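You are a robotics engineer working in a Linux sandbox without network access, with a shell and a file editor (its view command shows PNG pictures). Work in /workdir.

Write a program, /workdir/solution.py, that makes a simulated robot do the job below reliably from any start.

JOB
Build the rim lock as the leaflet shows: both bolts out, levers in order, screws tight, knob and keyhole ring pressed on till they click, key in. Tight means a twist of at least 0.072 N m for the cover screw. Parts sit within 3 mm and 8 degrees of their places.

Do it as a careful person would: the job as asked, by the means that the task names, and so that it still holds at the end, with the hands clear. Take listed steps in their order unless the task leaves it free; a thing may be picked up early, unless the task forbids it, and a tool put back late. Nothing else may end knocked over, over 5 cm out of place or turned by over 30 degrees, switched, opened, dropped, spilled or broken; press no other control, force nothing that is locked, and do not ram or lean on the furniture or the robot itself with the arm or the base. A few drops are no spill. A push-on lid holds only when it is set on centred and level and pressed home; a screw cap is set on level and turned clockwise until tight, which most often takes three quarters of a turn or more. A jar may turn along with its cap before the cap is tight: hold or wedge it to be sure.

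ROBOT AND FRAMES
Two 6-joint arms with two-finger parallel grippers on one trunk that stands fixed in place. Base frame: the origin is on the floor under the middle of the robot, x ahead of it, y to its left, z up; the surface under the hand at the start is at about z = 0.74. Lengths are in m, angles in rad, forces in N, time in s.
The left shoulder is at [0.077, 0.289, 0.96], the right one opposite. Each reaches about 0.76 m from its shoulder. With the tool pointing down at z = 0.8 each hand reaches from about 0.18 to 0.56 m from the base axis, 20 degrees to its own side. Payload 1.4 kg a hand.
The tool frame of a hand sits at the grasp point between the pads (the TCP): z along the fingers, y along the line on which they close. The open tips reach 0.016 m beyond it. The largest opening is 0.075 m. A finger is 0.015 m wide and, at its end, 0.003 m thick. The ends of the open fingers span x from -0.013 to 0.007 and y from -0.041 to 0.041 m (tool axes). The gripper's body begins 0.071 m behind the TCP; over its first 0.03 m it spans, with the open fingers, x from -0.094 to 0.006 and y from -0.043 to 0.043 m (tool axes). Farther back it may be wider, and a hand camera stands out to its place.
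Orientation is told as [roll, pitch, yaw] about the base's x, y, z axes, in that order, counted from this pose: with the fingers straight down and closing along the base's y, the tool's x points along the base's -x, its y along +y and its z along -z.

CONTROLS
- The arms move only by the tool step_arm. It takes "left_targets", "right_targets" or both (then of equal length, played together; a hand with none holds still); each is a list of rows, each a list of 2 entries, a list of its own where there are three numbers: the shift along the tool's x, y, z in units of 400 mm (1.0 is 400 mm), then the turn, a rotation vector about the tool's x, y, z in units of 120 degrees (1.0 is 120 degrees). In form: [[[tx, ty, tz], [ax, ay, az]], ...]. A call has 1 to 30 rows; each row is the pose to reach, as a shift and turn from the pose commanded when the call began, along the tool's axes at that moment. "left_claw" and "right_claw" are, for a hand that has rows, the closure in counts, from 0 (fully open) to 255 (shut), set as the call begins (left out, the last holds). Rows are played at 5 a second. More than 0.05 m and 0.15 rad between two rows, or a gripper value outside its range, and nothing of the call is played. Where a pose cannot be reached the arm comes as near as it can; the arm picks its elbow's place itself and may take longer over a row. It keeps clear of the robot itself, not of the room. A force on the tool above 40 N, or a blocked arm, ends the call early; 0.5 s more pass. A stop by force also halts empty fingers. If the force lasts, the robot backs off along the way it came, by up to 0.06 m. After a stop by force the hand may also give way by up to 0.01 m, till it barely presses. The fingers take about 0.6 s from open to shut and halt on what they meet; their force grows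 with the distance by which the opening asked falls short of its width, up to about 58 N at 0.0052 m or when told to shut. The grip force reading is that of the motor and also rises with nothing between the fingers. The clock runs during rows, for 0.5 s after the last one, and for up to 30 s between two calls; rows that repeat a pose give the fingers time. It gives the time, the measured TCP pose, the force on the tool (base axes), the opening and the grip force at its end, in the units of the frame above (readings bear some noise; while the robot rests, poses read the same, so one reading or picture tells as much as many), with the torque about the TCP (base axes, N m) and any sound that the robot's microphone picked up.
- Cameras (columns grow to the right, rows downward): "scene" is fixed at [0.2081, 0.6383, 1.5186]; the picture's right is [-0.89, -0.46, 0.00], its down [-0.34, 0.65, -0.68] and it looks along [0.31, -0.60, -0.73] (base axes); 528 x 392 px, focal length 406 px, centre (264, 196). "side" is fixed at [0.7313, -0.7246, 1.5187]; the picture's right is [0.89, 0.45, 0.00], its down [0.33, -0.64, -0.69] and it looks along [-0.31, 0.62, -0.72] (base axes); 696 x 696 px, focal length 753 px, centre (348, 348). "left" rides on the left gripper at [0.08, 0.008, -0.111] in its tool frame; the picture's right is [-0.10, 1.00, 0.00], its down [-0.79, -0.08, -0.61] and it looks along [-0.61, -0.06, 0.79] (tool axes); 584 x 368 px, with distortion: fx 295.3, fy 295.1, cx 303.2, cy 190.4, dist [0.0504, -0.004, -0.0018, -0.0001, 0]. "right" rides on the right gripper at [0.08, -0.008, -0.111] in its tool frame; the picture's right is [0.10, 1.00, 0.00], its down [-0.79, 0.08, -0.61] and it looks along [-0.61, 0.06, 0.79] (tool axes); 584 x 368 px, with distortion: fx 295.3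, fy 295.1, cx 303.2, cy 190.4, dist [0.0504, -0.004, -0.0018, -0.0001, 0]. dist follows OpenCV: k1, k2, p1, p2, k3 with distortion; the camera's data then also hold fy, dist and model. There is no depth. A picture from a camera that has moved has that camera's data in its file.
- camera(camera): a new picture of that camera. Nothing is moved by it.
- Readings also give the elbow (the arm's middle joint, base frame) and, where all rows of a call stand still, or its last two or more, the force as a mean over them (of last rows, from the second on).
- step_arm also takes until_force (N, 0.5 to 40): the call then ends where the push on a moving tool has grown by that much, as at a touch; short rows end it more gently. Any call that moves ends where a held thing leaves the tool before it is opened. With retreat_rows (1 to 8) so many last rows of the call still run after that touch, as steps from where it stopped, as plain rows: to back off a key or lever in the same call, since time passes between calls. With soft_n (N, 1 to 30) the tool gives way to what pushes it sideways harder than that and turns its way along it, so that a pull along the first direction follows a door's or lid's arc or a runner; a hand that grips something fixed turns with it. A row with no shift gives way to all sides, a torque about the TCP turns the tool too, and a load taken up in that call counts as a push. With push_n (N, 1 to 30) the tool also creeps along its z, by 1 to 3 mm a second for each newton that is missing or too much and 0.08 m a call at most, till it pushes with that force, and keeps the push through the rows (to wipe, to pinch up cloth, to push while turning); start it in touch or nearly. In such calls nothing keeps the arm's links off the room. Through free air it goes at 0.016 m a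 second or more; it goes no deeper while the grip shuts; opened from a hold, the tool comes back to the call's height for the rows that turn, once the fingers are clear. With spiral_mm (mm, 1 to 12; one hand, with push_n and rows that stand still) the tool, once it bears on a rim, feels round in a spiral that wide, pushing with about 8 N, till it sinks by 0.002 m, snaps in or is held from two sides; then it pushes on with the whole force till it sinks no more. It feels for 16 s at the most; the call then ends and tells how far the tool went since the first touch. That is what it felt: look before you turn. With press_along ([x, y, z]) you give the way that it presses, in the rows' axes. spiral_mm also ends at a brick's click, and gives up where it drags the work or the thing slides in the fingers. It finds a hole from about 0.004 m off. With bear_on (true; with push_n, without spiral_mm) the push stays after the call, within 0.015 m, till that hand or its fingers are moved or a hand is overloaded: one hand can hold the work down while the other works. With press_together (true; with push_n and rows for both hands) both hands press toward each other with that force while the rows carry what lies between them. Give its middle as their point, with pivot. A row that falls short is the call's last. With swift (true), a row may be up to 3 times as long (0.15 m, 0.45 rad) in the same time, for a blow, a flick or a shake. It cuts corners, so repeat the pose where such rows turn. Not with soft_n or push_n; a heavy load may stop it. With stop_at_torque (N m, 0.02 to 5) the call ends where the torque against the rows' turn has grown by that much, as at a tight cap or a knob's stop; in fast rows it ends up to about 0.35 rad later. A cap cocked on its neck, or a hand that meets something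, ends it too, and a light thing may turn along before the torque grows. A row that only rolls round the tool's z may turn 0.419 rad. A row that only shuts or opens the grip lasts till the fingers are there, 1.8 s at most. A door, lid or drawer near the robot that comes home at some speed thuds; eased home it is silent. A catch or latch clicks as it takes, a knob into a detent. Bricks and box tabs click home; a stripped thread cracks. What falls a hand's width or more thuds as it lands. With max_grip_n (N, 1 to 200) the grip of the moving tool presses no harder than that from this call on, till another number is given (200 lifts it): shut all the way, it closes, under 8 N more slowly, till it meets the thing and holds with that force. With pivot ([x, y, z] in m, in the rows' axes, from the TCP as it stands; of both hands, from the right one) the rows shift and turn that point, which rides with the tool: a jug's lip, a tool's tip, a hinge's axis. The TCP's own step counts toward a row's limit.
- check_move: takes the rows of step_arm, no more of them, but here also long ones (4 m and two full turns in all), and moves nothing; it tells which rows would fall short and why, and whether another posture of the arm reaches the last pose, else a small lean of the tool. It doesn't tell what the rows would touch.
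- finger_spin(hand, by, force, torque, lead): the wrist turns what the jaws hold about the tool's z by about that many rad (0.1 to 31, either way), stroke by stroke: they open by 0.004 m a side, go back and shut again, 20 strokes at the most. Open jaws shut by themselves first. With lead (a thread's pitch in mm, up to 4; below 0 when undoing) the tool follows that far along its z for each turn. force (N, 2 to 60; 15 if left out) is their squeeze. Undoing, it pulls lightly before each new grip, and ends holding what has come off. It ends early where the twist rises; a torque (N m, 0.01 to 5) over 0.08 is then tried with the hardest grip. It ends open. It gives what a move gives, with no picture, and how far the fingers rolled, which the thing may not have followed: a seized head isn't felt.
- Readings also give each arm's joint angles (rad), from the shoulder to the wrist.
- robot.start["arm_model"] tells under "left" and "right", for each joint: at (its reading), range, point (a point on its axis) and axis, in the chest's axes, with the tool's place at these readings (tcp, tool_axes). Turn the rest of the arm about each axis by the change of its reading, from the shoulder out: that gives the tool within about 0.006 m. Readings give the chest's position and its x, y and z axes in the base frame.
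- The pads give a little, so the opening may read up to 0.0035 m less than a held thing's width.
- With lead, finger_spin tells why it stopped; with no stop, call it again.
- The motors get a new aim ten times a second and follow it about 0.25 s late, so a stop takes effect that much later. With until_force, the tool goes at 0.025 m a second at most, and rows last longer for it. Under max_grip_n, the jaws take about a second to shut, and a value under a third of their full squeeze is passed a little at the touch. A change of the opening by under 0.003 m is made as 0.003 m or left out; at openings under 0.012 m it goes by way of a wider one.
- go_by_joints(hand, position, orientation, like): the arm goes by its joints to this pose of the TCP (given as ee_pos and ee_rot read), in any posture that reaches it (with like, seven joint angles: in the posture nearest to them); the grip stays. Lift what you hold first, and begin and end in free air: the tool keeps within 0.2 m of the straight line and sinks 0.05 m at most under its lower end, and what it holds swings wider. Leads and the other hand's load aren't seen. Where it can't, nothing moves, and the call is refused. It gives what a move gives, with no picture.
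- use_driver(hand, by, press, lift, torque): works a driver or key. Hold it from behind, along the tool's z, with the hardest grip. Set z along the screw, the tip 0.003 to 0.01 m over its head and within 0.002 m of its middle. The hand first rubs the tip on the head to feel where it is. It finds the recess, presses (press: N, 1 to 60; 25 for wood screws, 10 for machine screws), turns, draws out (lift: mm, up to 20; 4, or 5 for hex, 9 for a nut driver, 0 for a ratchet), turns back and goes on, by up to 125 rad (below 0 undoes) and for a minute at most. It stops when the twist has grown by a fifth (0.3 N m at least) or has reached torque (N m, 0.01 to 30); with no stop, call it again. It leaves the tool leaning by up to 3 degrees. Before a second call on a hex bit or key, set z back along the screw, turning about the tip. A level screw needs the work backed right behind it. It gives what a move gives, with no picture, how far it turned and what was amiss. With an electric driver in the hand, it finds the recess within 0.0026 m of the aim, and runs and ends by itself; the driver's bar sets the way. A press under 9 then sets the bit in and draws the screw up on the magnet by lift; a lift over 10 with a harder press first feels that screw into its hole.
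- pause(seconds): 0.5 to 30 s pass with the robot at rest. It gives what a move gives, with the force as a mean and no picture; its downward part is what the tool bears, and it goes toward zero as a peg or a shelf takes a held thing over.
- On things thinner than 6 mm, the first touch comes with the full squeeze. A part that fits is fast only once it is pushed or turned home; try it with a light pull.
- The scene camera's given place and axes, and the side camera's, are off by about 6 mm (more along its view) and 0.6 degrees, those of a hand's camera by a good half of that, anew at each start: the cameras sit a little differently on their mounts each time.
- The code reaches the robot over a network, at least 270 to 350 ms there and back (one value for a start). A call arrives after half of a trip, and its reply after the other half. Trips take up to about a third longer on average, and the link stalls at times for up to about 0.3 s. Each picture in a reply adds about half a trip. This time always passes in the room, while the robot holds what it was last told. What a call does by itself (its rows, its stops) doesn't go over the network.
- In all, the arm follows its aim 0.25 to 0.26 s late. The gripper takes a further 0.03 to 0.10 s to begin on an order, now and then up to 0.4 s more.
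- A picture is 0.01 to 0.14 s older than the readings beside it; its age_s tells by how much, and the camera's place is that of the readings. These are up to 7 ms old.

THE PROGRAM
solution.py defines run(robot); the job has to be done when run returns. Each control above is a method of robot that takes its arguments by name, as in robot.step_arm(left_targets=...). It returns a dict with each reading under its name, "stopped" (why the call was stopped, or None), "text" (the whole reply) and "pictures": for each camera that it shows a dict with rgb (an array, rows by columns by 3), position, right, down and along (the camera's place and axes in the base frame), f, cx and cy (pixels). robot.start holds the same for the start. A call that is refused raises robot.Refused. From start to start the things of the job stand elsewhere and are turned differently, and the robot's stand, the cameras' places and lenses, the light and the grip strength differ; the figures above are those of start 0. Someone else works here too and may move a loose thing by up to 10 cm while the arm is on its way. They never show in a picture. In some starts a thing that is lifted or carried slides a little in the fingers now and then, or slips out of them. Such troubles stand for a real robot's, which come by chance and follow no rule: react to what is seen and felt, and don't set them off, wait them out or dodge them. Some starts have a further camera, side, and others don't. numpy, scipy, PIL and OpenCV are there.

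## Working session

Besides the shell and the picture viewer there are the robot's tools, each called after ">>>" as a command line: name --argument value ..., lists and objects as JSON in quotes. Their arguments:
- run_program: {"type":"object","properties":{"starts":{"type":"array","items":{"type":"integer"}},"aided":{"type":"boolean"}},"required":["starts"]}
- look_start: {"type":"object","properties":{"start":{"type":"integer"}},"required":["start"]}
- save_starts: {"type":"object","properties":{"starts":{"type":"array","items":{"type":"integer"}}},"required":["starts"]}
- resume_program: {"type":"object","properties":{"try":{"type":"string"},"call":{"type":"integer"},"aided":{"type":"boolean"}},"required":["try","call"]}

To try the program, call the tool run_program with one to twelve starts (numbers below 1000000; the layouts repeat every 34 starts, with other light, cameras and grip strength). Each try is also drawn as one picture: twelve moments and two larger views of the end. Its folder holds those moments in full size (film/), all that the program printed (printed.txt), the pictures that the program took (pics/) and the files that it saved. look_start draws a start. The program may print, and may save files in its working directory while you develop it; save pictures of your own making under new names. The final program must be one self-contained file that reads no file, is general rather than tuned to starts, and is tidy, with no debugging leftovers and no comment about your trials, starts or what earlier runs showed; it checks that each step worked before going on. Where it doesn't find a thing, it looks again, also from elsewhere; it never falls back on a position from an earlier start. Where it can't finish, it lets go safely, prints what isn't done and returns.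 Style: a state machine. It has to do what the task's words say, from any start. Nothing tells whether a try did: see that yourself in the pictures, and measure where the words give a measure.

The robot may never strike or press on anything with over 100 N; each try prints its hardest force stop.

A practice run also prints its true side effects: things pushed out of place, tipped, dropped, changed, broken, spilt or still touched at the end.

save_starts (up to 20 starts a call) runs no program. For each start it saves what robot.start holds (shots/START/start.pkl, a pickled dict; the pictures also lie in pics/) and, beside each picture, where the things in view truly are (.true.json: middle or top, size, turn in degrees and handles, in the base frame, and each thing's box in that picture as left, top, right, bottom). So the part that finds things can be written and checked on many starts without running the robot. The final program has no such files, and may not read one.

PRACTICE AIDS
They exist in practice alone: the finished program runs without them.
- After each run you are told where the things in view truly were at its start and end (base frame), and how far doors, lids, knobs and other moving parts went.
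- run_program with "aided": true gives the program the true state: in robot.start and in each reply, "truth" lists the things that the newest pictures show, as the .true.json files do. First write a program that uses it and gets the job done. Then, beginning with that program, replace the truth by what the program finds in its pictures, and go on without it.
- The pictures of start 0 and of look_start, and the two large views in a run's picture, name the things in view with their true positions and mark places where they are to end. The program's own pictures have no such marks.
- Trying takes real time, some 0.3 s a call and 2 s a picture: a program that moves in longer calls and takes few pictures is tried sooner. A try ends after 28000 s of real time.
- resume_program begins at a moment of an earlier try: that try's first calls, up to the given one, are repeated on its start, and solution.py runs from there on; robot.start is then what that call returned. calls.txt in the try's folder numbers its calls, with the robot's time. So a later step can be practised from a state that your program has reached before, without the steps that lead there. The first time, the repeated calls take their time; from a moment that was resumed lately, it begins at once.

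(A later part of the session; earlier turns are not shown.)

>>> run_program --starts '[134,135,136,137,138,139,140,141,142,143,144,145]'

```text
start 134: the program ran to its end; ended at 3231 s after 1247 calls; force stops 0; side effects: none; picture: runs/047_start134/film.png
truly, at the start (base frame, m): brass deadbolt middle [0.215, 0.333, 0.749], turned -143.0 degrees; red lock lever middle [0.423, 0.176, 0.755], turned -80.0 degrees; yellow lock lever middle [0.252, 0.144, 0.755], turned -80.0 degrees; green lock lever middle [0.48, 0.186, 0.755], turned -80.0 degrees; blue lock lever middle [0.366, 0.165, 0.755], turned -80.0 degrees; white lock lever middle [0.309, 0.155, 0.755], turned -80.0 degrees; bevelled brass bolt middle [0.252, -0.127, 0.748], turned 84.0 degrees; brass follower middle [0.365, -0.217, 0.749], turned -73.0 degrees; black lock cover middle [0.466, -0.262, 0.761], turned -91.0 degrees; square spindle middle [0.46, 0.325, 0.771], turned -90.0 degrees; brass knob rose middle [0.331, 0.505, 0.744], turned 43.0 degrees; long bit key middle [0.498, -0.017, 0.743], turned -36.0 degrees; cover screw middle [0.387, 0.472, 0.744], turned -137.0 degrees; cover screw middle [0.4, 0.303, 0.744], turned -153.0 degrees; white china knob middle [0.547, 0.315, 0.764], turned 92.0 degrees; brass keyhole ring middle [0.464, -0.1, 0.744], turned -157.0 degrees
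truly, at the end (base frame, m): brass deadbolt middle [0.353, 0.031, 0.761], turned -90.0 degrees; red lock lever middle [0.353, 0.009, 0.756], turned -90.0 degrees; yellow lock lever middle [0.353, 0.009, 0.759], turned -90.0 degrees; green lock lever middle [0.353, 0.009, 0.762], turned -90.0 degrees; blue lock lever middle [0.353, 0.009, 0.765], turned -90.0 degrees; white lock lever middle [0.354, 0.009, 0.768], turned -91.0 degrees; bevelled brass bolt middle [0.403, 0.017, 0.76], turned -91.0 degrees; brass follower middle [0.394, -0.045, 0.761], turned -89.0 degrees; black lock cover middle [0.466, -0.262, 0.761], turned -91.0 degrees; square spindle middle [0.46, 0.325, 0.771], turned -90.0 degrees; brass knob rose middle [0.331, 0.505, 0.744], turned 43.0 degrees; long bit key middle [0.498, -0.017, 0.743], turned -36.0 degrees; cover screw middle [0.387, 0.472, 0.744], turned -137.0 degrees; cover screw middle [0.4, 0.303, 0.744], turned -153.0 degrees; white china knob middle [0.547, 0.315, 0.764], turned 92.0 degrees; brass keyhole ring middle [0.464, -0.1, 0.744], turned -157.0 degrees
choose: no hand can get at the spring
choose: no hand can get at the spring
choose: no hand can get at the spring
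choose: no hand can get at the spring
choose: no hand can get at the spring
choose: no hand can get at the spring
choose: no hand can get at the spring
choose: no hand can get at the spring
choose: no hand can get at the spring
choose: no hand can get at the spring
choose: no hand can get at the spring
choose: no hand can get at the spring
find: the left hand fell short of a pose
Not done: spring, cover, first screw, second screw, spindle, rose, keyhole ring, knob, key
calls 1247 sim 3231 real 3379 fitted 8

start 135: the program ran to its end; ended at 3365 s after 1289 calls; force stops 0; side effects: none; picture: runs/047_start135/film.png
truly, at the start (base frame, m): brass deadbolt middle [0.244, -0.041, 0.749], turned -68.0 degrees; red lock lever middle [0.525, 0.087, 0.755], turned -88.0 degrees; yellow lock lever middle [0.351, 0.082, 0.755], turned -88.0 degrees; green lock lever middle [0.583, 0.089, 0.755], turned -88.0 degrees; blue lock lever middle [0.467, 0.085, 0.755], turned -88.0 degrees; white lock lever middle [0.409, 0.084, 0.755], turned -88.0 degrees; bevelled brass bolt middle [0.275, -0.227, 0.748], turned -131.0 degrees; latch spring middle [0.515, -0.138, 0.746], turned 130.0 degrees; brass follower middle [0.544, -0.059, 0.749], turned 5.0 degrees; black lock cover middle [0.444, -0.303, 0.761], turned -28.0 degrees; square spindle middle [0.566, 0.232, 0.771], turned -72.0 degrees; brass knob rose middle [0.399, 0.331, 0.744], turned 67.0 degrees; long bit key middle [0.271, 0.288, 0.743], turned -143.0 degrees; cover screw middle [0.33, 0.261, 0.743], turned 133.0 degrees; cover screw middle [0.548, -0.006, 0.744], turned 23.0 degrees; white china knob middle [0.4, 0.208, 0.764], turned 115.0 degrees
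truly, at the end (base frame, m): brass deadbolt middle [0.404, -0.07, 0.761], turned -90.0 degrees; red lock lever middle [0.402, -0.091, 0.756], turned -87.0 degrees; yellow lock lever middle [0.402, -0.091, 0.759], turned -87.0 degrees; green lock lever middle [0.404, -0.091, 0.762], turned -90.0 degrees; blue lock lever middle [0.403, -0.091, 0.765], turned -90.0 degrees; white lock lever middle [0.404, -0.091, 0.768], turned -90.0 degrees; bevelled brass bolt middle [0.453, -0.085, 0.76], turned -91.0 degrees; latch spring middle [0.46, -0.061, 0.766], turned -86.0 degrees; brass follower middle [0.444, -0.145, 0.761], turned -91.0 degrees; black lock cover middle [0.388, -0.101, 0.782], turned -70.0 degrees; square spindle middle [0.566, 0.232, 0.771], turned -72.0 degrees; brass knob rose middle [0.399, 0.331, 0.744], turned 67.0 degrees; long bit key middle [0.271, 0.288, 0.743], turned -143.0 degrees; cover screw middle [0.33, 0.261, 0.743], turned 133.0 degrees; cover screw middle [0.395, -0.157, 0.774], turned 40.0 degrees; white china knob middle [0.4, 0.208, 0.764], turned 115.0 degrees
survey: the right hand fell short of a pose
survey: the left hand fell short of a pose
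check: the follower is not seen in its place
screw_down: the first screw is not in its hole
pick: stopped in row 6 (right hand): the held thing left the tool; the commanded pose is now the measured one
pick: the fingers missed the first screw
pick: the fingers missed the first screw
pick: the fingers missed the first screw
pick: the fingers missed the first screw
pick: the right hand fell short of a pose
pick: the fingers missed the first screw
pick: the fingers missed the first screw
pick: something is in the way of the right hand
pick: the first screw is not where it was
pick: the fingers missed the first screw
Not done: first screw, second screw, spindle, rose, keyhole ring, knob, key
calls 1289 sim 3364 real 3879 fitted 10

start 136: the program ran to its end; ended at 2822 s after 1158 calls; force stops 0; side effects: none; picture: runs/047_start136/film.png
truly, at the start (base frame, m): brass deadbolt middle [0.624, -0.116, 0.749], turned -144.0 degrees; red lock lever middle [0.497, 0.041, 0.755], turned -92.0 degrees; yellow lock lever middle [0.324, 0.048, 0.755], turned -92.0 degrees; green lock lever middle [0.555, 0.039, 0.755], turned -92.0 degrees; blue lock lever middle [0.44, 0.043, 0.755], turned -92.0 degrees; white lock lever middle [0.382, 0.046, 0.755], turned -92.0 degrees; bevelled brass bolt middle [0.292, -0.218, 0.748], turned -72.0 degrees; latch spring middle [0.378, -0.342, 0.746], turned 1.0 degrees; brass follower middle [0.33, -0.427, 0.749], turned -38.0 degrees; black lock cover middle [0.51, -0.391, 0.761], turned -26.0 degrees; square spindle middle [0.667, 0.173, 0.771], turned -72.0 degrees; brass knob rose middle [0.629, 0.359, 0.744], turned -6.0 degrees; long bit key middle [0.508, 0.262, 0.743], turned -180.0 degrees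; cover screw middle [0.283, 0.326, 0.744], turned 142.0 degrees; cover screw middle [0.345, -0.135, 0.743], turned 165.0 degrees; white china knob middle [0.519, 0.356, 0.764], turned -110.0 degrees
truly, at the end (base frame, m): brass deadbolt middle [0.453, -0.119, 0.761], turned -90.0 degrees; red lock lever middle [0.453, -0.14, 0.756], turned -88.0 degrees; yellow lock lever middle [0.453, -0.14, 0.759], turned -88.0 degrees; green lock lever middle [0.452, -0.14, 0.762], turned -88.0 degrees; bevelled brass bolt middle [0.503, -0.134, 0.76], turned -91.0 degrees; latch spring middle [0.503, -0.11, 0.762], turned 89.0 degrees; brass follower middle [0.494, -0.195, 0.761], turned -93.0 degrees; black lock cover middle [0.466, -0.15, 0.778], turned -90.0 degrees; square spindle middle [0.483, -0.195, 0.779], turned -92.0 degrees; brass knob rose middle [0.483, -0.194, 0.778], turned -23.0 degrees; long bit key middle [0.429, -0.142, 0.795], turned -89.0 degrees; cover screw middle [0.422, -0.092, 0.769], turned 69.0 degrees; cover screw middle [0.435, -0.21, 0.769], turned 129.0 degrees; white china knob middle [0.483, -0.195, 0.81], turned -155.0 degrees; brass keyhole ring middle [0.429, -0.142, 0.778], turned -2.0 degrees; cover rest middle [0.525, -0.412, 0.747], turned -77.0 degrees
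survey: the left hand fell short of a pose
calls 1158 sim 2822 real 5459 fitted 17

start 137: the program ran to its end; ended at 4118 s after 1520 calls; force stops 0; side effects: none; picture: runs/047_start137/film.png
truly, at the start (base frame, m): brass deadbolt middle [0.278, -0.04, 0.749], turned -103.0 degrees; red lock lever middle [0.562, 0.1, 0.755], turned -90.0 degrees; yellow lock lever middle [0.388, 0.101, 0.755], turned -90.0 degrees; green lock lever middle [0.62, 0.1, 0.755], turned -90.0 degrees; blue lock lever middle [0.504, 0.1, 0.755], turned -90.0 degrees; white lock lever middle [0.446, 0.1, 0.755], turned -90.0 degrees; bevelled brass bolt middle [0.332, -0.354, 0.748], turned 124.0 degrees; latch spring middle [0.624, -0.333, 0.746], turned -140.0 degrees; brass follower middle [0.282, -0.243, 0.749], turned -103.0 degrees; black lock cover middle [0.509, -0.34, 0.761], turned 120.0 degrees; square spindle middle [0.56, 0.225, 0.771], turned -90.0 degrees; brass knob rose middle [0.29, 0.127, 0.744], turned -21.0 degrees; long bit key middle [0.584, 0.009, 0.743], turned -172.0 degrees; cover screw middle [0.666, -0.105, 0.744], turned -72.0 degrees; cover screw middle [0.618, 0.269, 0.744], turned 100.0 degrees; white china knob middle [0.456, 0.336, 0.764], turned 130.0 degrees
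truly, at the end (base frame, m): brass deadbolt middle [0.453, -0.07, 0.761], turned -90.0 degrees; red lock lever middle [0.453, -0.09, 0.756], turned -89.0 degrees; yellow lock lever middle [0.454, -0.091, 0.759], turned -90.0 degrees; green lock lever middle [0.454, -0.091, 0.762], turned -90.0 degrees; blue lock lever middle [0.454, -0.091, 0.765], turned -90.0 degrees; white lock lever middle [0.454, -0.091, 0.768], turned -90.0 degrees; bevelled brass bolt middle [0.503, -0.083, 0.76], turned -90.0 degrees; latch spring middle [0.502, -0.06, 0.762], turned -90.0 degrees; brass follower middle [0.495, -0.145, 0.761], turned -92.0 degrees; black lock cover middle [0.465, -0.1, 0.778], turned -90.0 degrees; square spindle middle [0.484, -0.144, 0.779], turned -2.0 degrees; brass knob rose middle [0.483, -0.144, 0.778], turned 146.0 degrees; long bit key middle [0.428, -0.093, 0.795], turned -89.0 degrees; cover screw middle [0.435, -0.16, 0.769], turned 154.0 degrees; cover screw middle [0.422, -0.042, 0.769], turned 82.0 degrees; white china knob middle [0.484, -0.144, 0.81], turned 131.0 degrees
check: the latch is not seen in its place
pick: attempt to get argmax of an empty sequence
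pick: attempt to get argmax of an empty sequence
pick: attempt to get argmax of an empty sequence
pick: attempt to get argmax of an empty sequence
pick: attempt to get argmax of an empty sequence
screw_down: something is in the way of the right hand
choose: no hand can get at the first screw
check: the spindle is not seen in its place
pick: the keyhole ring is not where it was
calls 1520 sim 4118 real 7095 fitted 17

start 138: the program ran to its end; ended at 2190 s after 810 calls; force stops 0; side effects: none; picture: runs/047_start138/film.png
truly, at the start (base frame, m): brass deadbolt middle [0.266, -0.032, 0.749], turned 1.0 degrees; red lock lever middle [0.514, 0.075, 0.755], turned -91.0 degrees; yellow lock lever middle [0.34, 0.077, 0.755], turned -91.0 degrees; green lock lever middle [0.572, 0.075, 0.755], turned -91.0 degrees; blue lock lever middle [0.456, 0.076, 0.755], turned -91.0 degrees; white lock lever middle [0.398, 0.076, 0.755], turned -91.0 degrees; bevelled brass bolt middle [0.397, -0.353, 0.748], turned -175.0 degrees; latch spring middle [0.252, -0.124, 0.746], turned -26.0 degrees; brass follower middle [0.265, -0.324, 0.749], turned -168.0 degrees; black lock cover middle [0.551, -0.23, 0.761], turned -91.0 degrees; square spindle middle [0.509, 0.216, 0.771], turned -93.0 degrees; brass knob rose middle [0.654, 0.21, 0.744], turned -20.0 degrees; long bit key middle [0.389, 0.185, 0.743], turned 100.0 degrees; cover screw middle [0.587, 0.18, 0.744], turned -48.0 degrees; cover screw middle [0.227, 0.064, 0.743], turned 3.0 degrees; white china knob middle [0.34, 0.34, 0.764], turned -140.0 degrees
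truly, at the end (base frame, m): brass deadbolt middle [0.404, -0.07, 0.761], turned -91.0 degrees; red lock lever middle [0.404, -0.091, 0.756], turned -90.0 degrees; yellow lock lever middle [0.404, -0.091, 0.759], turned -90.0 degrees; green lock lever middle [0.403, -0.091, 0.762], turned -90.0 degrees; blue lock lever middle [0.403, -0.091, 0.765], turned -90.0 degrees; white lock lever middle [0.403, -0.091, 0.768], turned -90.0 degrees; bevelled brass bolt middle [0.454, -0.083, 0.76], turned -91.0 degrees; latch spring middle [0.454, -0.059, 0.762], turned 90.0 degrees; brass follower middle [0.444, -0.145, 0.761], turned -90.0 degrees; black lock cover middle [0.551, -0.23, 0.761], turned -91.0 degrees; square spindle middle [0.509, 0.216, 0.771], turned -93.0 degrees; brass knob rose middle [0.654, 0.21, 0.744], turned -20.0 degrees; long bit key middle [0.389, 0.185, 0.743], turned 100.0 degrees; cover screw middle [0.587, 0.18, 0.744], turned -48.0 degrees; cover screw middle [0.227, 0.064, 0.743], turned 3.0 degrees; white china knob middle [0.34, 0.34, 0.764], turned -140.0 degrees
choose: no hand can get at the cover
choose: no hand can get at the cover
choose: no hand can get at the cover
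choose: no hand can get at the cover
choose: no hand can get at the cover
choose: no hand can get at the cover
choose: no hand can get at the cover
choose: no hand can get at the cover
choose: no hand can get at the cover
choose: no hand can get at the cover
choose: no hand can get at the cover
choose: no hand can get at the cover
choose: no hand can get at the cover
Not done: cover, first screw, second screw, spindle, rose, keyhole ring, knob, key
calls 810 sim 2190 real 2514 fitted 9

start 139: the program ran to its end; ended at 4578 s after 1721 calls; force stops 0; side effects: none; picture: runs/047_start139/film.png
truly, at the start (base frame, m): brass deadbolt middle [0.269, -0.391, 0.749], turned 41.0 degrees; red lock lever middle [0.503, 0.04, 0.755], turned -90.0 degrees; yellow lock lever middle [0.329, 0.04, 0.755], turned -90.0 degrees; green lock lever middle [0.561, 0.04, 0.755], turned -90.0 degrees; blue lock lever middle [0.445, 0.04, 0.755], turned -90.0 degrees; white lock lever middle [0.387, 0.04, 0.755], turned -90.0 degrees; bevelled brass bolt middle [0.262, -0.28, 0.748], turned 9.0 degrees; latch spring middle [0.264, -0.194, 0.746], turned -27.0 degrees; brass follower middle [0.434, -0.474, 0.749], turned 102.0 degrees; black lock cover middle [0.534, -0.311, 0.761], turned 175.0 degrees; square spindle middle [0.419, 0.213, 0.771], turned -124.0 degrees; brass knob rose middle [0.293, -0.113, 0.744], turned -136.0 degrees; long bit key middle [0.561, -0.067, 0.743], turned -4.0 degrees; cover screw middle [0.646, 0.178, 0.744], turned 65.0 degrees; white china knob middle [0.286, 0.333, 0.764], turned -150.0 degrees; brass keyhole ring middle [0.544, -0.169, 0.744], turned 113.0 degrees
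truly, at the end (base frame, m): brass deadbolt middle [0.403, -0.119, 0.761], turned -90.0 degrees; red lock lever middle [0.403, -0.141, 0.756], turned -90.0 degrees; yellow lock lever middle [0.404, -0.141, 0.759], turned -90.0 degrees; green lock lever middle [0.401, -0.14, 0.762], turned -87.0 degrees; blue lock lever middle [0.401, -0.14, 0.765], turned -87.0 degrees; white lock lever middle [0.404, -0.141, 0.768], turned -90.0 degrees; bevelled brass bolt middle [0.453, -0.134, 0.76], turned -90.0 degrees; latch spring middle [0.453, -0.109, 0.762], turned 90.0 degrees; brass follower middle [0.444, -0.195, 0.761], turned -94.0 degrees; black lock cover middle [0.416, -0.15, 0.778], turned -90.0 degrees; brass knob rose middle [0.434, -0.194, 0.778], turned 30.0 degrees; long bit key middle [0.377, -0.142, 0.795], turned -89.0 degrees; cover screw middle [0.385, -0.21, 0.769], turned 23.0 degrees; white china knob middle [0.434, -0.195, 0.81], turned -153.0 degrees; brass keyhole ring middle [0.379, -0.142, 0.778], turned -65.0 degrees; cross screwdriver middle [0.387, -0.577, 0.755], turned -18.0 degrees
pick: stopped in row 6 (right hand): the held thing left the tool; the commanded pose is now the measured one
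choose: no hand can get at the latch
pick: the fingers missed the latch
pick: a pose is out of the left arm's reach
pick: a pose is out of the left arm's reach
pick: the fingers missed the latch
pick: a pose is out of the left arm's reach
pick: something is in the way of the left hand
pick: something is in the way of the left hand
check: the spindle is not seen in its place
fit: the knob would not go in
pick: the key is not in the fingers as it should be
fit: the key would not go in
calls 1721 sim 4578 real 9265 fitted 17

start 140: the program ran to its end; ended at 3354 s after 1221 calls; force stops 0; side effects: none; picture: runs/047_start140/film.png
truly, at the start (base frame, m): brass deadbolt middle [0.574, -0.011, 0.749], turned 84.0 degrees; red lock lever middle [0.442, 0.097, 0.755], turned -92.0 degrees; yellow lock lever middle [0.269, 0.102, 0.755], turned -92.0 degrees; green lock lever middle [0.5, 0.095, 0.755], turned -92.0 degrees; blue lock lever middle [0.385, 0.099, 0.755], turned -92.0 degrees; white lock lever middle [0.327, 0.1, 0.755], turned -92.0 degrees; bevelled brass bolt middle [0.222, -0.039, 0.748], turned 136.0 degrees; latch spring middle [0.23, -0.291, 0.746], turned 86.0 degrees; brass follower middle [0.208, -0.134, 0.749], turned -178.0 degrees; black lock cover middle [0.343, -0.276, 0.755], turned 111.0 degrees; square spindle middle [0.427, 0.24, 0.771], turned -84.0 degrees; brass knob rose middle [0.617, 0.341, 0.744], turned -118.0 degrees; long bit key middle [0.47, 0.454, 0.743], turned 141.0 degrees; cover screw middle [0.244, 0.209, 0.744], turned -162.0 degrees; cover screw middle [0.471, -0.031, 0.743], turned 163.0 degrees; white china knob middle [0.24, 0.311, 0.764], turned -13.0 degrees
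truly, at the end (base frame, m): brass deadbolt middle [0.353, -0.019, 0.761], turned -90.0 degrees; red lock lever middle [0.352, -0.04, 0.756], turned -89.0 degrees; yellow lock lever middle [0.353, -0.04, 0.759], turned -89.0 degrees; green lock lever middle [0.354, -0.041, 0.762], turned -90.0 degrees; blue lock lever middle [0.355, -0.04, 0.765], turned -92.0 degrees; white lock lever middle [0.354, -0.04, 0.768], turned -90.0 degrees; bevelled brass bolt middle [0.403, -0.032, 0.76], turned -90.0 degrees; latch spring middle [0.402, -0.009, 0.762], turned 90.0 degrees; brass follower middle [0.394, -0.094, 0.761], turned -91.0 degrees; black lock cover middle [0.366, -0.05, 0.778], turned -90.0 degrees; square spindle middle [0.383, -0.094, 0.779], turned 179.0 degrees; brass knob rose middle [0.383, -0.094, 0.778], turned -176.0 degrees; long bit key middle [0.328, -0.042, 0.795], turned -92.0 degrees; cover screw middle [0.322, 0.009, 0.769], turned -15.0 degrees; white china knob middle [0.383, -0.094, 0.81], turned 47.0 degrees; brass keyhole ring middle [0.328, -0.042, 0.778], turned 63.0 degrees
fit: the spindle sits badly in the fingers
check: the rose is not seen in its place
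calls 1221 sim 3354 real 5831 fitted 17

start 141: the program ran to its end; ended at 2844 s after 1129 calls; force stops 0; side effects: none; picture: runs/047_start141/film.png
truly, at the start (base frame, m): brass deadbolt middle [0.289, 0.027, 0.749], turned 95.0 degrees; red lock lever middle [0.567, 0.082, 0.755], turned -86.0 degrees; yellow lock lever middle [0.394, 0.069, 0.755], turned -86.0 degrees; green lock lever middle [0.625, 0.086, 0.755], turned -86.0 degrees; blue lock lever middle [0.509, 0.078, 0.755], turned -86.0 degrees; white lock lever middle [0.452, 0.074, 0.755], turned -86.0 degrees; bevelled brass bolt middle [0.318, -0.366, 0.748], turned -78.0 degrees; latch spring middle [0.652, -0.236, 0.746], turned 68.0 degrees; brass follower middle [0.296, -0.193, 0.749], turned -138.0 degrees; black lock cover middle [0.461, -0.295, 0.759], turned 90.0 degrees; square spindle middle [0.518, 0.245, 0.771], turned -117.0 degrees; brass knob rose middle [0.695, 0.214, 0.744], turned 76.0 degrees; long bit key middle [0.628, -0.124, 0.743], turned 49.0 degrees; cover screw middle [0.3, 0.3, 0.744], turned -93.0 degrees; cover screw middle [0.368, 0.327, 0.744], turned 144.0 degrees; white china knob middle [0.704, 0.306, 0.764], turned -164.0 degrees
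truly, at the end (base frame, m): brass deadbolt middle [0.453, -0.069, 0.761], turned -90.0 degrees; yellow lock lever middle [0.454, -0.091, 0.759], turned -91.0 degrees; green lock lever middle [0.454, -0.09, 0.762], turned -91.0 degrees; white lock lever middle [0.453, -0.091, 0.768], turned -90.0 degrees; bevelled brass bolt middle [0.503, -0.085, 0.76], turned -90.0 degrees; latch spring middle [0.503, -0.06, 0.762], turned 90.0 degrees; black lock cover middle [0.466, -0.1, 0.778], turned -90.0 degrees; square spindle middle [0.518, 0.245, 0.771], turned -117.0 degrees; brass knob rose middle [0.695, 0.214, 0.744], turned 76.0 degrees; long bit key middle [0.628, -0.124, 0.743], turned 49.0 degrees; cover screw middle [0.441, 0.244, 0.743], turned -42.0 degrees; cover screw middle [0.368, 0.327, 0.744], turned 144.0 degrees; white china knob middle [0.704, 0.306, 0.764], turned -164.0 degrees; brass keyhole ring middle [0.361, -0.119, 0.744], turned 142.0 degrees; cover rest middle [0.468, -0.326, 0.747], turned -81.0 degrees; screw holder middle [0.527, 0.263, 0.749], turned -117.0 degrees
pick: something is in the way of the left hand
pick: a pose is out of the left arm's reach
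fit: the follower would not go in
pick: the first screw is not in the fingers as it should be
fit: a pose is out of the left arm's reach
fit: a pose is out of the left arm's reach
fit: a pose is out of the left arm's reach
fit: a pose is out of the left arm's reach
fit: the first screw sits badly in the fingers
fit: a pose is out of the left arm's reach
pick: the fingers missed the first screw
pick: the fingers missed the first screw
fit: a pose is out of the left arm's reach
pick: the fingers missed the first screw
pick: a pose is out of the right arm's reach
pick: the fingers missed the first screw
Not done: first screw, second screw, spindle, rose, keyhole ring, knob, key
calls 1129 sim 2844 real 3307 fitted 10

start 142: the program ran to its end; ended at 2003 s after 792 calls; force stops 0; side effects: none; picture: runs/047_start142/film.png
truly, at the start (base frame, m): brass deadbolt middle [0.296, 0.057, 0.749], turned -105.0 degrees; red lock lever middle [0.568, 0.002, 0.755], turned -89.0 degrees; yellow lock lever middle [0.394, 0.0, 0.755], turned -89.0 degrees; green lock lever middle [0.626, 0.003, 0.755], turned -89.0 degrees; blue lock lever middle [0.51, 0.002, 0.755], turned -89.0 degrees; white lock lever middle [0.452, 0.001, 0.755], turned -89.0 degrees; bevelled brass bolt middle [0.32, -0.386, 0.748], turned -107.0 degrees; latch spring middle [0.313, -0.057, 0.746], turned -29.0 degrees; brass follower middle [0.358, -0.271, 0.749], turned -130.0 degrees; black lock cover middle [0.571, -0.398, 0.761], turned -75.0 degrees; square spindle middle [0.462, 0.158, 0.771], turned -84.0 degrees; brass knob rose middle [0.633, 0.283, 0.744], turned -159.0 degrees; long bit key middle [0.361, -0.205, 0.747], turned 87.0 degrees; cover screw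 middle [0.555, 0.153, 0.744], turned 167.0 degrees; cover screw middle [0.686, 0.036, 0.744], turned 65.0 degrees; white china knob middle [0.352, 0.214, 0.764], turned -90.0 degrees
truly, at the end (base frame, m): brass deadbolt middle [0.454, -0.169, 0.761], turned -90.0 degrees; red lock lever middle [0.454, -0.191, 0.756], turned -92.0 degrees; yellow lock lever middle [0.454, -0.191, 0.759], turned -92.0 degrees; green lock lever middle [0.454, -0.191, 0.762], turned -92.0 degrees; blue lock lever middle [0.454, -0.19, 0.765], turned -92.0 degrees; white lock lever middle [0.454, -0.191, 0.768], turned -92.0 degrees; bevelled brass bolt middle [0.503, -0.184, 0.76], turned -91.0 degrees; latch spring middle [0.502, -0.16, 0.762], turned 90.0 degrees; brass follower middle [0.495, -0.244, 0.761], turned -90.0 degrees; black lock cover middle [0.571, -0.398, 0.761], turned -75.0 degrees; square spindle middle [0.462, 0.158, 0.771], turned -84.0 degrees; brass knob rose middle [0.633, 0.283, 0.744], turned -159.0 degrees; long bit key middle [0.361, -0.205, 0.747], turned 87.0 degrees; cover screw middle [0.555, 0.153, 0.744], turned 167.0 degrees; cover screw middle [0.686, 0.036, 0.744], turned 65.0 degrees; white china knob middle [0.352, 0.214, 0.764], turned -90.0 degrees
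pick: something is in the way of the left hand
choose: no hand can get at the cover
choose: no hand can get at the cover
choose: no hand can get at the cover
choose: no hand can get at the cover
choose: no hand can get at the cover
choose: no hand can get at the cover
choose: no hand can get at the cover
choose: no hand can get at the cover
choose: no hand can get at the cover
choose: no hand can get at the cover
choose: no hand can get at the cover
choose: no hand can get at the cover
choose: no hand can get at the cover
Not done: cover, first screw, second screw, spindle, rose, keyhole ring, knob, key
calls 792 sim 2003 real 2422 fitted 9

start 143: the program ran to its end; ended at 1627 s after 639 calls; force stops 0; side effects: none; picture: runs/047_start143/film.png
truly, at the start (base frame, m): brass deadbolt middle [0.34, 0.164, 0.749], turned -101.0 degrees; red lock lever middle [0.503, 0.04, 0.755], turned -90.0 degrees; yellow lock lever middle [0.329, 0.04, 0.755], turned -90.0 degrees; green lock lever middle [0.561, 0.04, 0.755], turned -90.0 degrees; blue lock lever middle [0.445, 0.04, 0.755], turned -90.0 degrees; white lock lever middle [0.387, 0.04, 0.755], turned -90.0 degrees; bevelled brass bolt middle [0.315, -0.451, 0.748], turned 90.0 degrees; latch spring middle [0.323, -0.095, 0.746], turned -167.0 degrees; brass follower middle [0.238, -0.209, 0.749], turned 137.0 degrees; black lock cover middle [0.527, -0.388, 0.761], turned 35.0 degrees; square spindle middle [0.488, 0.219, 0.771], turned -87.0 degrees; brass knob rose middle [0.622, 0.203, 0.744], turned 168.0 degrees; long bit key middle [0.553, -0.103, 0.743], turned -178.0 degrees; cover screw middle [0.245, 0.097, 0.743], turned 166.0 degrees; cover screw middle [0.241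, 0.183, 0.743], turned -164.0 degrees; white china knob middle [0.411, 0.306, 0.764], turned 7.0 degrees
truly, at the end (base frame, m): brass deadbolt middle [0.403, -0.119, 0.761], turned -90.0 degrees; red lock lever middle [0.404, -0.141, 0.756], turned -91.0 degrees; yellow lock lever middle [0.404, -0.141, 0.759], turned -91.0 degrees; green lock lever middle [0.401, -0.14, 0.762], turned -87.0 degrees; blue lock lever middle [0.402, -0.141, 0.765], turned -88.0 degrees; white lock lever middle [0.387, 0.04, 0.755], turned -90.0 degrees; bevelled brass bolt middle [0.315, -0.451, 0.748], turned 90.0 degrees; latch spring middle [0.323, -0.095, 0.746], turned -167.0 degrees; brass follower middle [0.238, -0.209, 0.749], turned 137.0 degrees; black lock cover middle [0.527, -0.388, 0.761], turned 35.0 degrees; square spindle middle [0.488, 0.219, 0.771], turned -87.0 degrees; brass knob rose middle [0.622, 0.203, 0.744], turned 168.0 degrees; long bit key middle [0.553, -0.103, 0.743], turned -178.0 degrees; cover screw middle [0.245, 0.097, 0.743], turned 166.0 degrees; cover screw middle [0.241, 0.183, 0.743], turned -164.0 degrees; white china knob middle [0.411, 0.306, 0.764], turned 7.0 degrees
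pick: the white lever is not where it was
pick: the white lever is not where it was
choose: no hand can get at the white lever
pick: the fingers missed the white lever
pick: the fingers missed the white lever
choose: no hand can get at the white lever
pick: the fingers missed the white lever
choose: no hand can get at the white lever
drag: the white lever is not where it was
pick: the fingers missed the white lever
pick: the fingers missed the white lever
choose: no hand can get at the white lever
Not done: white lever, latch, follower, spring, cover, first screw, second screw, spindle, rose, keyhole ring, knob, key
calls 639 sim 1626 real 1933 fitted 5

start 144: the program ran to its end; ended at 3648 s after 1310 calls; force stops 0; side effects: none; picture: runs/047_start144/film.png
truly, at the start (base frame, m): brass deadbolt middle [0.267, 0.159, 0.749], turned -98.0 degrees; red lock lever middle [0.523, 0.175, 0.755], turned -98.0 degrees; yellow lock lever middle [0.351, 0.197, 0.755], turned -98.0 degrees; green lock lever middle [0.581, 0.167, 0.755], turned -98.0 degrees; blue lock lever middle [0.466, 0.182, 0.755], turned -98.0 degrees; white lock lever middle [0.408, 0.19, 0.755], turned -98.0 degrees; bevelled brass bolt middle [0.344, -0.235, 0.748], turned 177.0 degrees; latch spring middle [0.601, -0.051, 0.746], turned 66.0 degrees; brass follower middle [0.364, -0.09, 0.749], turned 17.0 degrees; black lock cover middle [0.566, -0.225, 0.759], turned 105.0 degrees; square spindle middle [0.562, 0.321, 0.771], turned -89.0 degrees; brass knob rose middle [0.288, 0.313, 0.744], turned -87.0 degrees; long bit key middle [0.444, 0.342, 0.743], turned -66.0 degrees; cover screw middle [0.616, 0.274, 0.744], turned 47.0 degrees; cover screw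 middle [0.348, 0.308, 0.744], turned -48.0 degrees; white china knob middle [0.596, 0.017, 0.764], turned 164.0 degrees
truly, at the end (base frame, m): brass deadbolt middle [0.453, 0.03, 0.761], turned -90.0 degrees; red lock lever middle [0.453, 0.009, 0.756], turned -91.0 degrees; yellow lock lever middle [0.453, 0.009, 0.759], turned -91.0 degrees; green lock lever middle [0.453, 0.009, 0.762], turned -91.0 degrees; blue lock lever middle [0.453, 0.009, 0.765], turned -91.0 degrees; white lock lever middle [0.452, 0.009, 0.768], turned -90.0 degrees; bevelled brass bolt middle [0.503, 0.017, 0.76], turned -90.0 degrees; latch spring middle [0.503, 0.04, 0.762], turned 88.0 degrees; brass follower middle [0.494, -0.045, 0.761], turned -91.0 degrees; black lock cover middle [0.464, -0.001, 0.778], turned -90.0 degrees; brass knob rose middle [0.482, -0.045, 0.778], turned 31.0 degrees; long bit key middle [0.427, 0.008, 0.795], turned -90.0 degrees; cover screw middle [0.434, -0.06, 0.769], turned 35.0 degrees; cover screw middle [0.421, 0.058, 0.769], turned -168.0 degrees; white china knob middle [0.483, -0.045, 0.81], turned 151.0 degrees; brass keyhole ring middle [0.427, 0.008, 0.778], turned -71.0 degrees
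pick: the fingers missed the green lever
check: the key is not seen in its place
calls 1310 sim 3648 real 7324 fitted 17

start 145: the program ran to its end; ended at 2220 s after 844 calls; force stops 0; side effects: none; picture: runs/047_start145/film.png
truly, at the start (base frame, m): brass deadbolt middle [0.554, -0.054, 0.749], turned 92.0 degrees; red lock lever middle [0.553, 0.09, 0.755], turned -90.0 degrees; yellow lock lever middle [0.379, 0.09, 0.755], turned -90.0 degrees; green lock lever middle [0.611, 0.09, 0.755], turned -90.0 degrees; blue lock lever middle [0.495, 0.09, 0.755], turned -90.0 degrees; white lock lever middle [0.437, 0.09, 0.755], turned -90.0 degrees; bevelled brass bolt middle [0.297, -0.055, 0.748], turned 117.0 degrees; brass follower middle [0.423, -0.517, 0.749], turned -83.0 degrees; black lock cover middle [0.463, -0.339, 0.758], turned -179.0 degrees; square spindle middle [0.499, 0.259, 0.771], turned -109.0 degrees; brass knob rose middle [0.301, 0.082, 0.744], turned -169.0 degrees; long bit key middle [0.319, 0.207, 0.743], turned 40.0 degrees; cover screw middle [0.608, -0.083, 0.744], turned -37.0 degrees; cover screw middle [0.408, 0.176, 0.743], turned 160.0 degrees; white china knob middle [0.717, 0.206, 0.764], turned 106.0 degrees; brass keyhole ring middle [0.499, -0.228, 0.744], turned 167.0 degrees
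truly, at the end (base frame, m): brass deadbolt middle [0.453, -0.07, 0.761], turned -90.0 degrees; red lock lever middle [0.452, -0.09, 0.756], turned -89.0 degrees; yellow lock lever middle [0.453, -0.091, 0.759], turned -89.0 degrees; green lock lever middle [0.452, -0.09, 0.762], turned -89.0 degrees; blue lock lever middle [0.452, -0.091, 0.765], turned -90.0 degrees; white lock lever middle [0.452, -0.09, 0.768], turned -90.0 degrees; bevelled brass bolt middle [0.502, -0.084, 0.76], turned -91.0 degrees; brass follower middle [0.493, -0.144, 0.761], turned -90.0 degrees; black lock cover middle [0.463, -0.339, 0.758], turned -179.0 degrees; square spindle middle [0.499, 0.259, 0.771], turned -109.0 degrees; brass knob rose middle [0.301, 0.082, 0.744], turned -169.0 degrees; long bit key middle [0.319, 0.207, 0.743], turned 40.0 degrees; cover screw middle [0.608, -0.082, 0.743], turned 16.0 degrees; cover screw middle [0.408, 0.176, 0.743], turned 160.0 degrees; white china knob middle [0.717, 0.206, 0.764], turned 106.0 degrees; brass keyhole ring middle [0.499, -0.228, 0.744], turned 167.0 degrees
pick: something is in the way of the left hand
pick: a pose is out of the left arm's reach
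pick: a pose is out of the left arm's reach
pick: the fingers missed the green lever
choose: no hand can get at the spring
choose: no hand can get at the spring
choose: no hand can get at the spring
choose: no hand can get at the spring
choose: no hand can get at the spring
choose: no hand can get at the spring
choose: no hand can get at the spring
choose: no hand can get at the spring
choose: no hand can get at the spring
choose: no hand can get at the spring
choose: no hand can get at the spring
choose: no hand can get at the spring
choose: no hand can get at the spring
Not done: spring, cover, first screw, second screw, spindle, rose, keyhole ring, knob, key
calls 844 sim 2220 real 2490 fitted 8
```

```bash
cd /workdir; cat tools/story.py | head -30; cat tools/multi.py | head -50; for s in 134 145 138 142; do echo "--- $s"; grep -n "plan\|SETBACK\|EXAMINE\|fits\|suspects" runs/047_start$s/log.txt | tail -52 | head -12 | cut -c1-220; done
```

```text
"""story.py RUN…: per part, the time taken and what happened"""
import sys,re,os
for run in sys.argv[1:]:
    L=open(f'/workdir/runs/{os.path.basename(run)}/log.txt').read().split('\n'); print('##',run); part=None; t0=0; notes=[]; tot={}; last=None
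    for l in L:
        m=re.match(r' *(\d+) +([\d.]+) (.*)',l)
        if not m: continue
        c,t,s=int(m[1]),float(m[2]),m[3]
        if s.startswith('== '):
            st=s.split()[1]; p=s[4+len(st):s.index(' (real')]
            if last: tot[last[0]]=tot.get(last[0],0)+t-last[1]
            last=(st,t)
            if p!=part:
                if notes!=['direct'] and part: print(' ',part,'%.0f s:'%(t-t0),' '.join(notes))
                part,t0,notes=p,t,[]
        elif 'plan ' in s and 'cost' in s: notes.append(re.search(r'(direct|relay|handover|drag)',s)[1])
        elif s.startswith('SETBACK'): notes.append('!%d:%s'%(c,re.sub(r"SETBACK (\w+).*Setback\(.(.*).\)",r'\1:\2',s).replace(' is not ',' not ').replace('the ','').replace(part,'')[:34].replace(' ','_')))
    print(' ',part,'%.0f s:'%(t-t0),' '.join(notes)); print('  ',{k:round(v) for k,v in tot.items() if v>20})
import sys; sys.path.insert(0,'/workdir/tools'); sys.path.insert(0,'/workdir')
import ev, cv2, numpy as np, os
ims=[]
for a in sys.argv[2:]:
    run,p=a.split('/',1); ev.show(run,[p],size=int(sys.argv[1]),cols=1); im=cv2.imread('/tmp/a.png'); S=int(sys.argv[1]); c=np.zeros((S,S,3),np.uint8); h,w=min(S,im.shape[0]),min(S,im.shape[1]); c[:h,:w]=im[:h,:w]; cv2.putText(c,run[-7:],(2,S-6),0,.5,(0,255,255)); ims.append(c)
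n=1600//S
while len(ims)%n and len(ims)>n: ims.append(np.zeros_like(ims[0]))
cv2.imwrite('/tmp/a.png',np.vstack([np.hstack(ims[i:i+n]) for i in range(0,len(ims),n)]))
--- 134
641: 974 2520.9 SETBACK choose spring Setback('no hand can get at the spring')
642: 974 2520.9    plan right cost inf width 0.0 at [818.6 -78.3 817.9] tilt 68° drag [-25.0 0.0 0.0]
649: 985 2555.4    suspects [828.0 -95.5] [764.0 -31.5] [770.0 -157.5] [828.0 -249.5] [792.0 176.5] [802.0 66.5] last [818.6 -78.3 817.9]
650: 985 2555.4    EXAMINE [828.0 -95.5 752.0]
655: 993 2575.2    fits 0.10 0.05 0.01 0.12 0.10 0.17 0.10 0.10 0.10 0.01 0.01 0.01 0.01 views [980, 985, 990, 993] -> True ('[808.1 -73.2 815.5]', 'tumbled', 'up', array([-0.19,  0.4 ,  0.89]))
657: 993 2575.2 SETBACK choose spring Setback('no hand can get at the spring')
658: 993 2575.2    plan right cost inf width 0.0 at [808.1 -73.2 815.5] tilt 24° drag [-25.0 0.0 0.0]
665:1004 2609.6    suspects [828.0 -93.8] [766.0 -29.8] [770.0 -157.8] [828.0 -247.8] [730.0 230.2] [414.0 -19.8] last [808.1 -73.2 815.5]
666:1004 2609.6    EXAMINE [828.0 -93.8 752.0]
671:1012 2629.3    fits 0.10 0.01 0.10 0.06 0.06 0.16 0.10 0.10 0.10 0.01 0.01 0.01 0.01 views [999, 1004, 1009, 1012] -> True ('[804.8 -85.6 817.8]', 'tumbled', 'up', array([-0.21,  0.13,  0.97]))
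673:1012 2629.3 SETBACK choose spring Setback('no hand can get at the spring')
674:1012 2629.3    plan right cost inf width 0.0 at [804.8 -85.6 817.8] tilt 55° drag [-25.0 0.0 0.0]
--- 145
524: 664 1692.7 SETBACK choose spring Setback('no hand can get at the spring')
525: 664 1692.7    plan right cost inf width 0.0 at [738.1 33.9 752.5] tilt 68° drag [-77.9 45.0 0.0]
532: 675 1726.3    suspects [752.0 36.5] [800.0 64.5] [750.0 -7.5] [780.0 -81.5] [744.0 -91.5] [828.0 -67.5] last [738.1 33.9 752.5]
533: 675 1726.3    EXAMINE [752.0 36.5 752.0]
538: 682 1746.7    fits 0.07 0.04 0.06 0.19 0.19 0.21 0.07 0.07 0.07 0.07 0.07 0.07 0.07 views [671, 675, 679, 682] -> True ('[740.6 38.9 750.1]', 'tumbled', 'up', array([ 0.47, -0.52,  0.72]))
540: 682 1746.7 SETBACK choose spring Setback('no hand can get at the spring')
541: 682 1746.7    plan right cost inf width 0.0 at [740.6 38.9 750.1] tilt 24° drag [-77.9 45.0 0.0]
547: 692 1773.1    suspects [748.0 37.3] [760.0 -20.7] [828.0 37.3] [828.0 67.3] [758.0 -88.7] [530.0 553.3] last [740.6 38.9 750.1]
548: 692 1773.1    EXAMINE [748.0 37.3 752.0]
552: 699 1790.8    fits 0.07 0.02 0.12 0.04 0.24 0.04 0.07 0.07 0.07 0.07 0.07 0.07 0.07 views [689, 692, 696, 699] -> True ('[738.0 34.1 752.7]', 'tumbled', 'up', array([ 0.33, -0.62,  0.71]))
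554: 699 1790.8 SETBACK choose spring Setback('no hand can get at the spring')
555: 699 1790.8    plan right cost inf width 0.0 at [738.0 34.1 752.7] tilt 55° drag [-47.6 27.5 0.0]
--- 138
314: 446 1175.7    plan right cost 1.8 width 34 at [398.7 -349.2 747.9] tilt 8° direct
354: 485 1273.9    plan right cost 0.6 width 17.8 at [266.4 -323.0 749.1] tilt 7° direct
389: 520 1360.0    plan right cost 1.9 width 12 at [251.3 -121.7 745.6] tilt 15° direct
425: 556 1443.2 SETBACK choose cover Setback('no hand can get at the cover')
434: 568 1471.0    suspects [548.0 -232.0] last [550.4 -224.3 760.5]
435: 568 1471.0    EXAMINE [548.0 -232.0 752.0]
439: 575 1489.3    fits 0.47 0.33 0.47 0.33 0.47 0.33 0.33 0.64 0.46 0.08 0.33 0.64 0.03 views [562, 565, 568, 572, 575] -> True ('[550.2 -224.7 760.3]', '', 'up', array([ 0., -0.,  1.]))
441: 575 1489.3 SETBACK choose cover Setback('no hand can get at the cover')
450: 589 1532.2    suspects [548.0 -230.0] last [550.2 -224.7 760.3]
451: 589 1532.2    EXAMINE [548.0 -230.0 752.0]
455: 596 1550.7    fits 0.48 0.33 0.63 0.33 0.63 0.33 0.33 0.63 0.46 0.07 0.33 0.63 0.03 views [583, 586, 589, 593, 596] -> True ('[550.1 -224.4 760.6]', '', 'up', array([ 0., -0.,  1.]))
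457: 596 1550.7 SETBACK choose cover Setback('no hand can get at the cover')
--- 142
350: 487 1252.4    plan right cost 1.8 width 34 at [313.7 -388.1 748.2] tilt 8° direct
392: 526 1338.2    plan right cost 0.6 width 17.8 at [352.9 -273.3 749.1] tilt 7° direct
428: 560 1404.6    plan right cost 1.2 width 12 at [311.1 -56.5 746.1] tilt 8° direct
464: 595 1482.7 SETBACK choose cover Setback('no hand can get at the cover')
470: 606 1511.9    suspects [566.0 -402.0] last [564.7 -401.1 760.3]
471: 606 1511.9    EXAMINE [566.0 -402.0 752.0]
475: 612 1523.3    fits 0.45 0.45 0.45 0.32 0.32 0.45 0.19 0.51 0.45 0.07 0.32 0.51 0.04 views [602, 606, 609, 612] -> True ('[565.1 -401.8 761.6]', '', 'up', array([-0., -0.,  1.]))
477: 612 1523.3 SETBACK choose cover Setback('no hand can get at the cover')
483: 622 1554.0    suspects [566.0 -402.0] last [565.1 -401.8 761.6]
484: 622 1554.0    EXAMINE [566.0 -402.0 752.0]
488: 628 1565.3    fits 0.44 0.32 0.32 0.44 0.32 0.44 0.19 0.50 0.44 0.05 0.32 0.50 0.03 views [618, 622, 625, 628] -> True ('[565.2 -402.2 761.6]', '', 'up', array([-0., -0.,  1.]))
490: 628 1565.3 SETBACK choose cover Setback('no hand can get at the cover')
```

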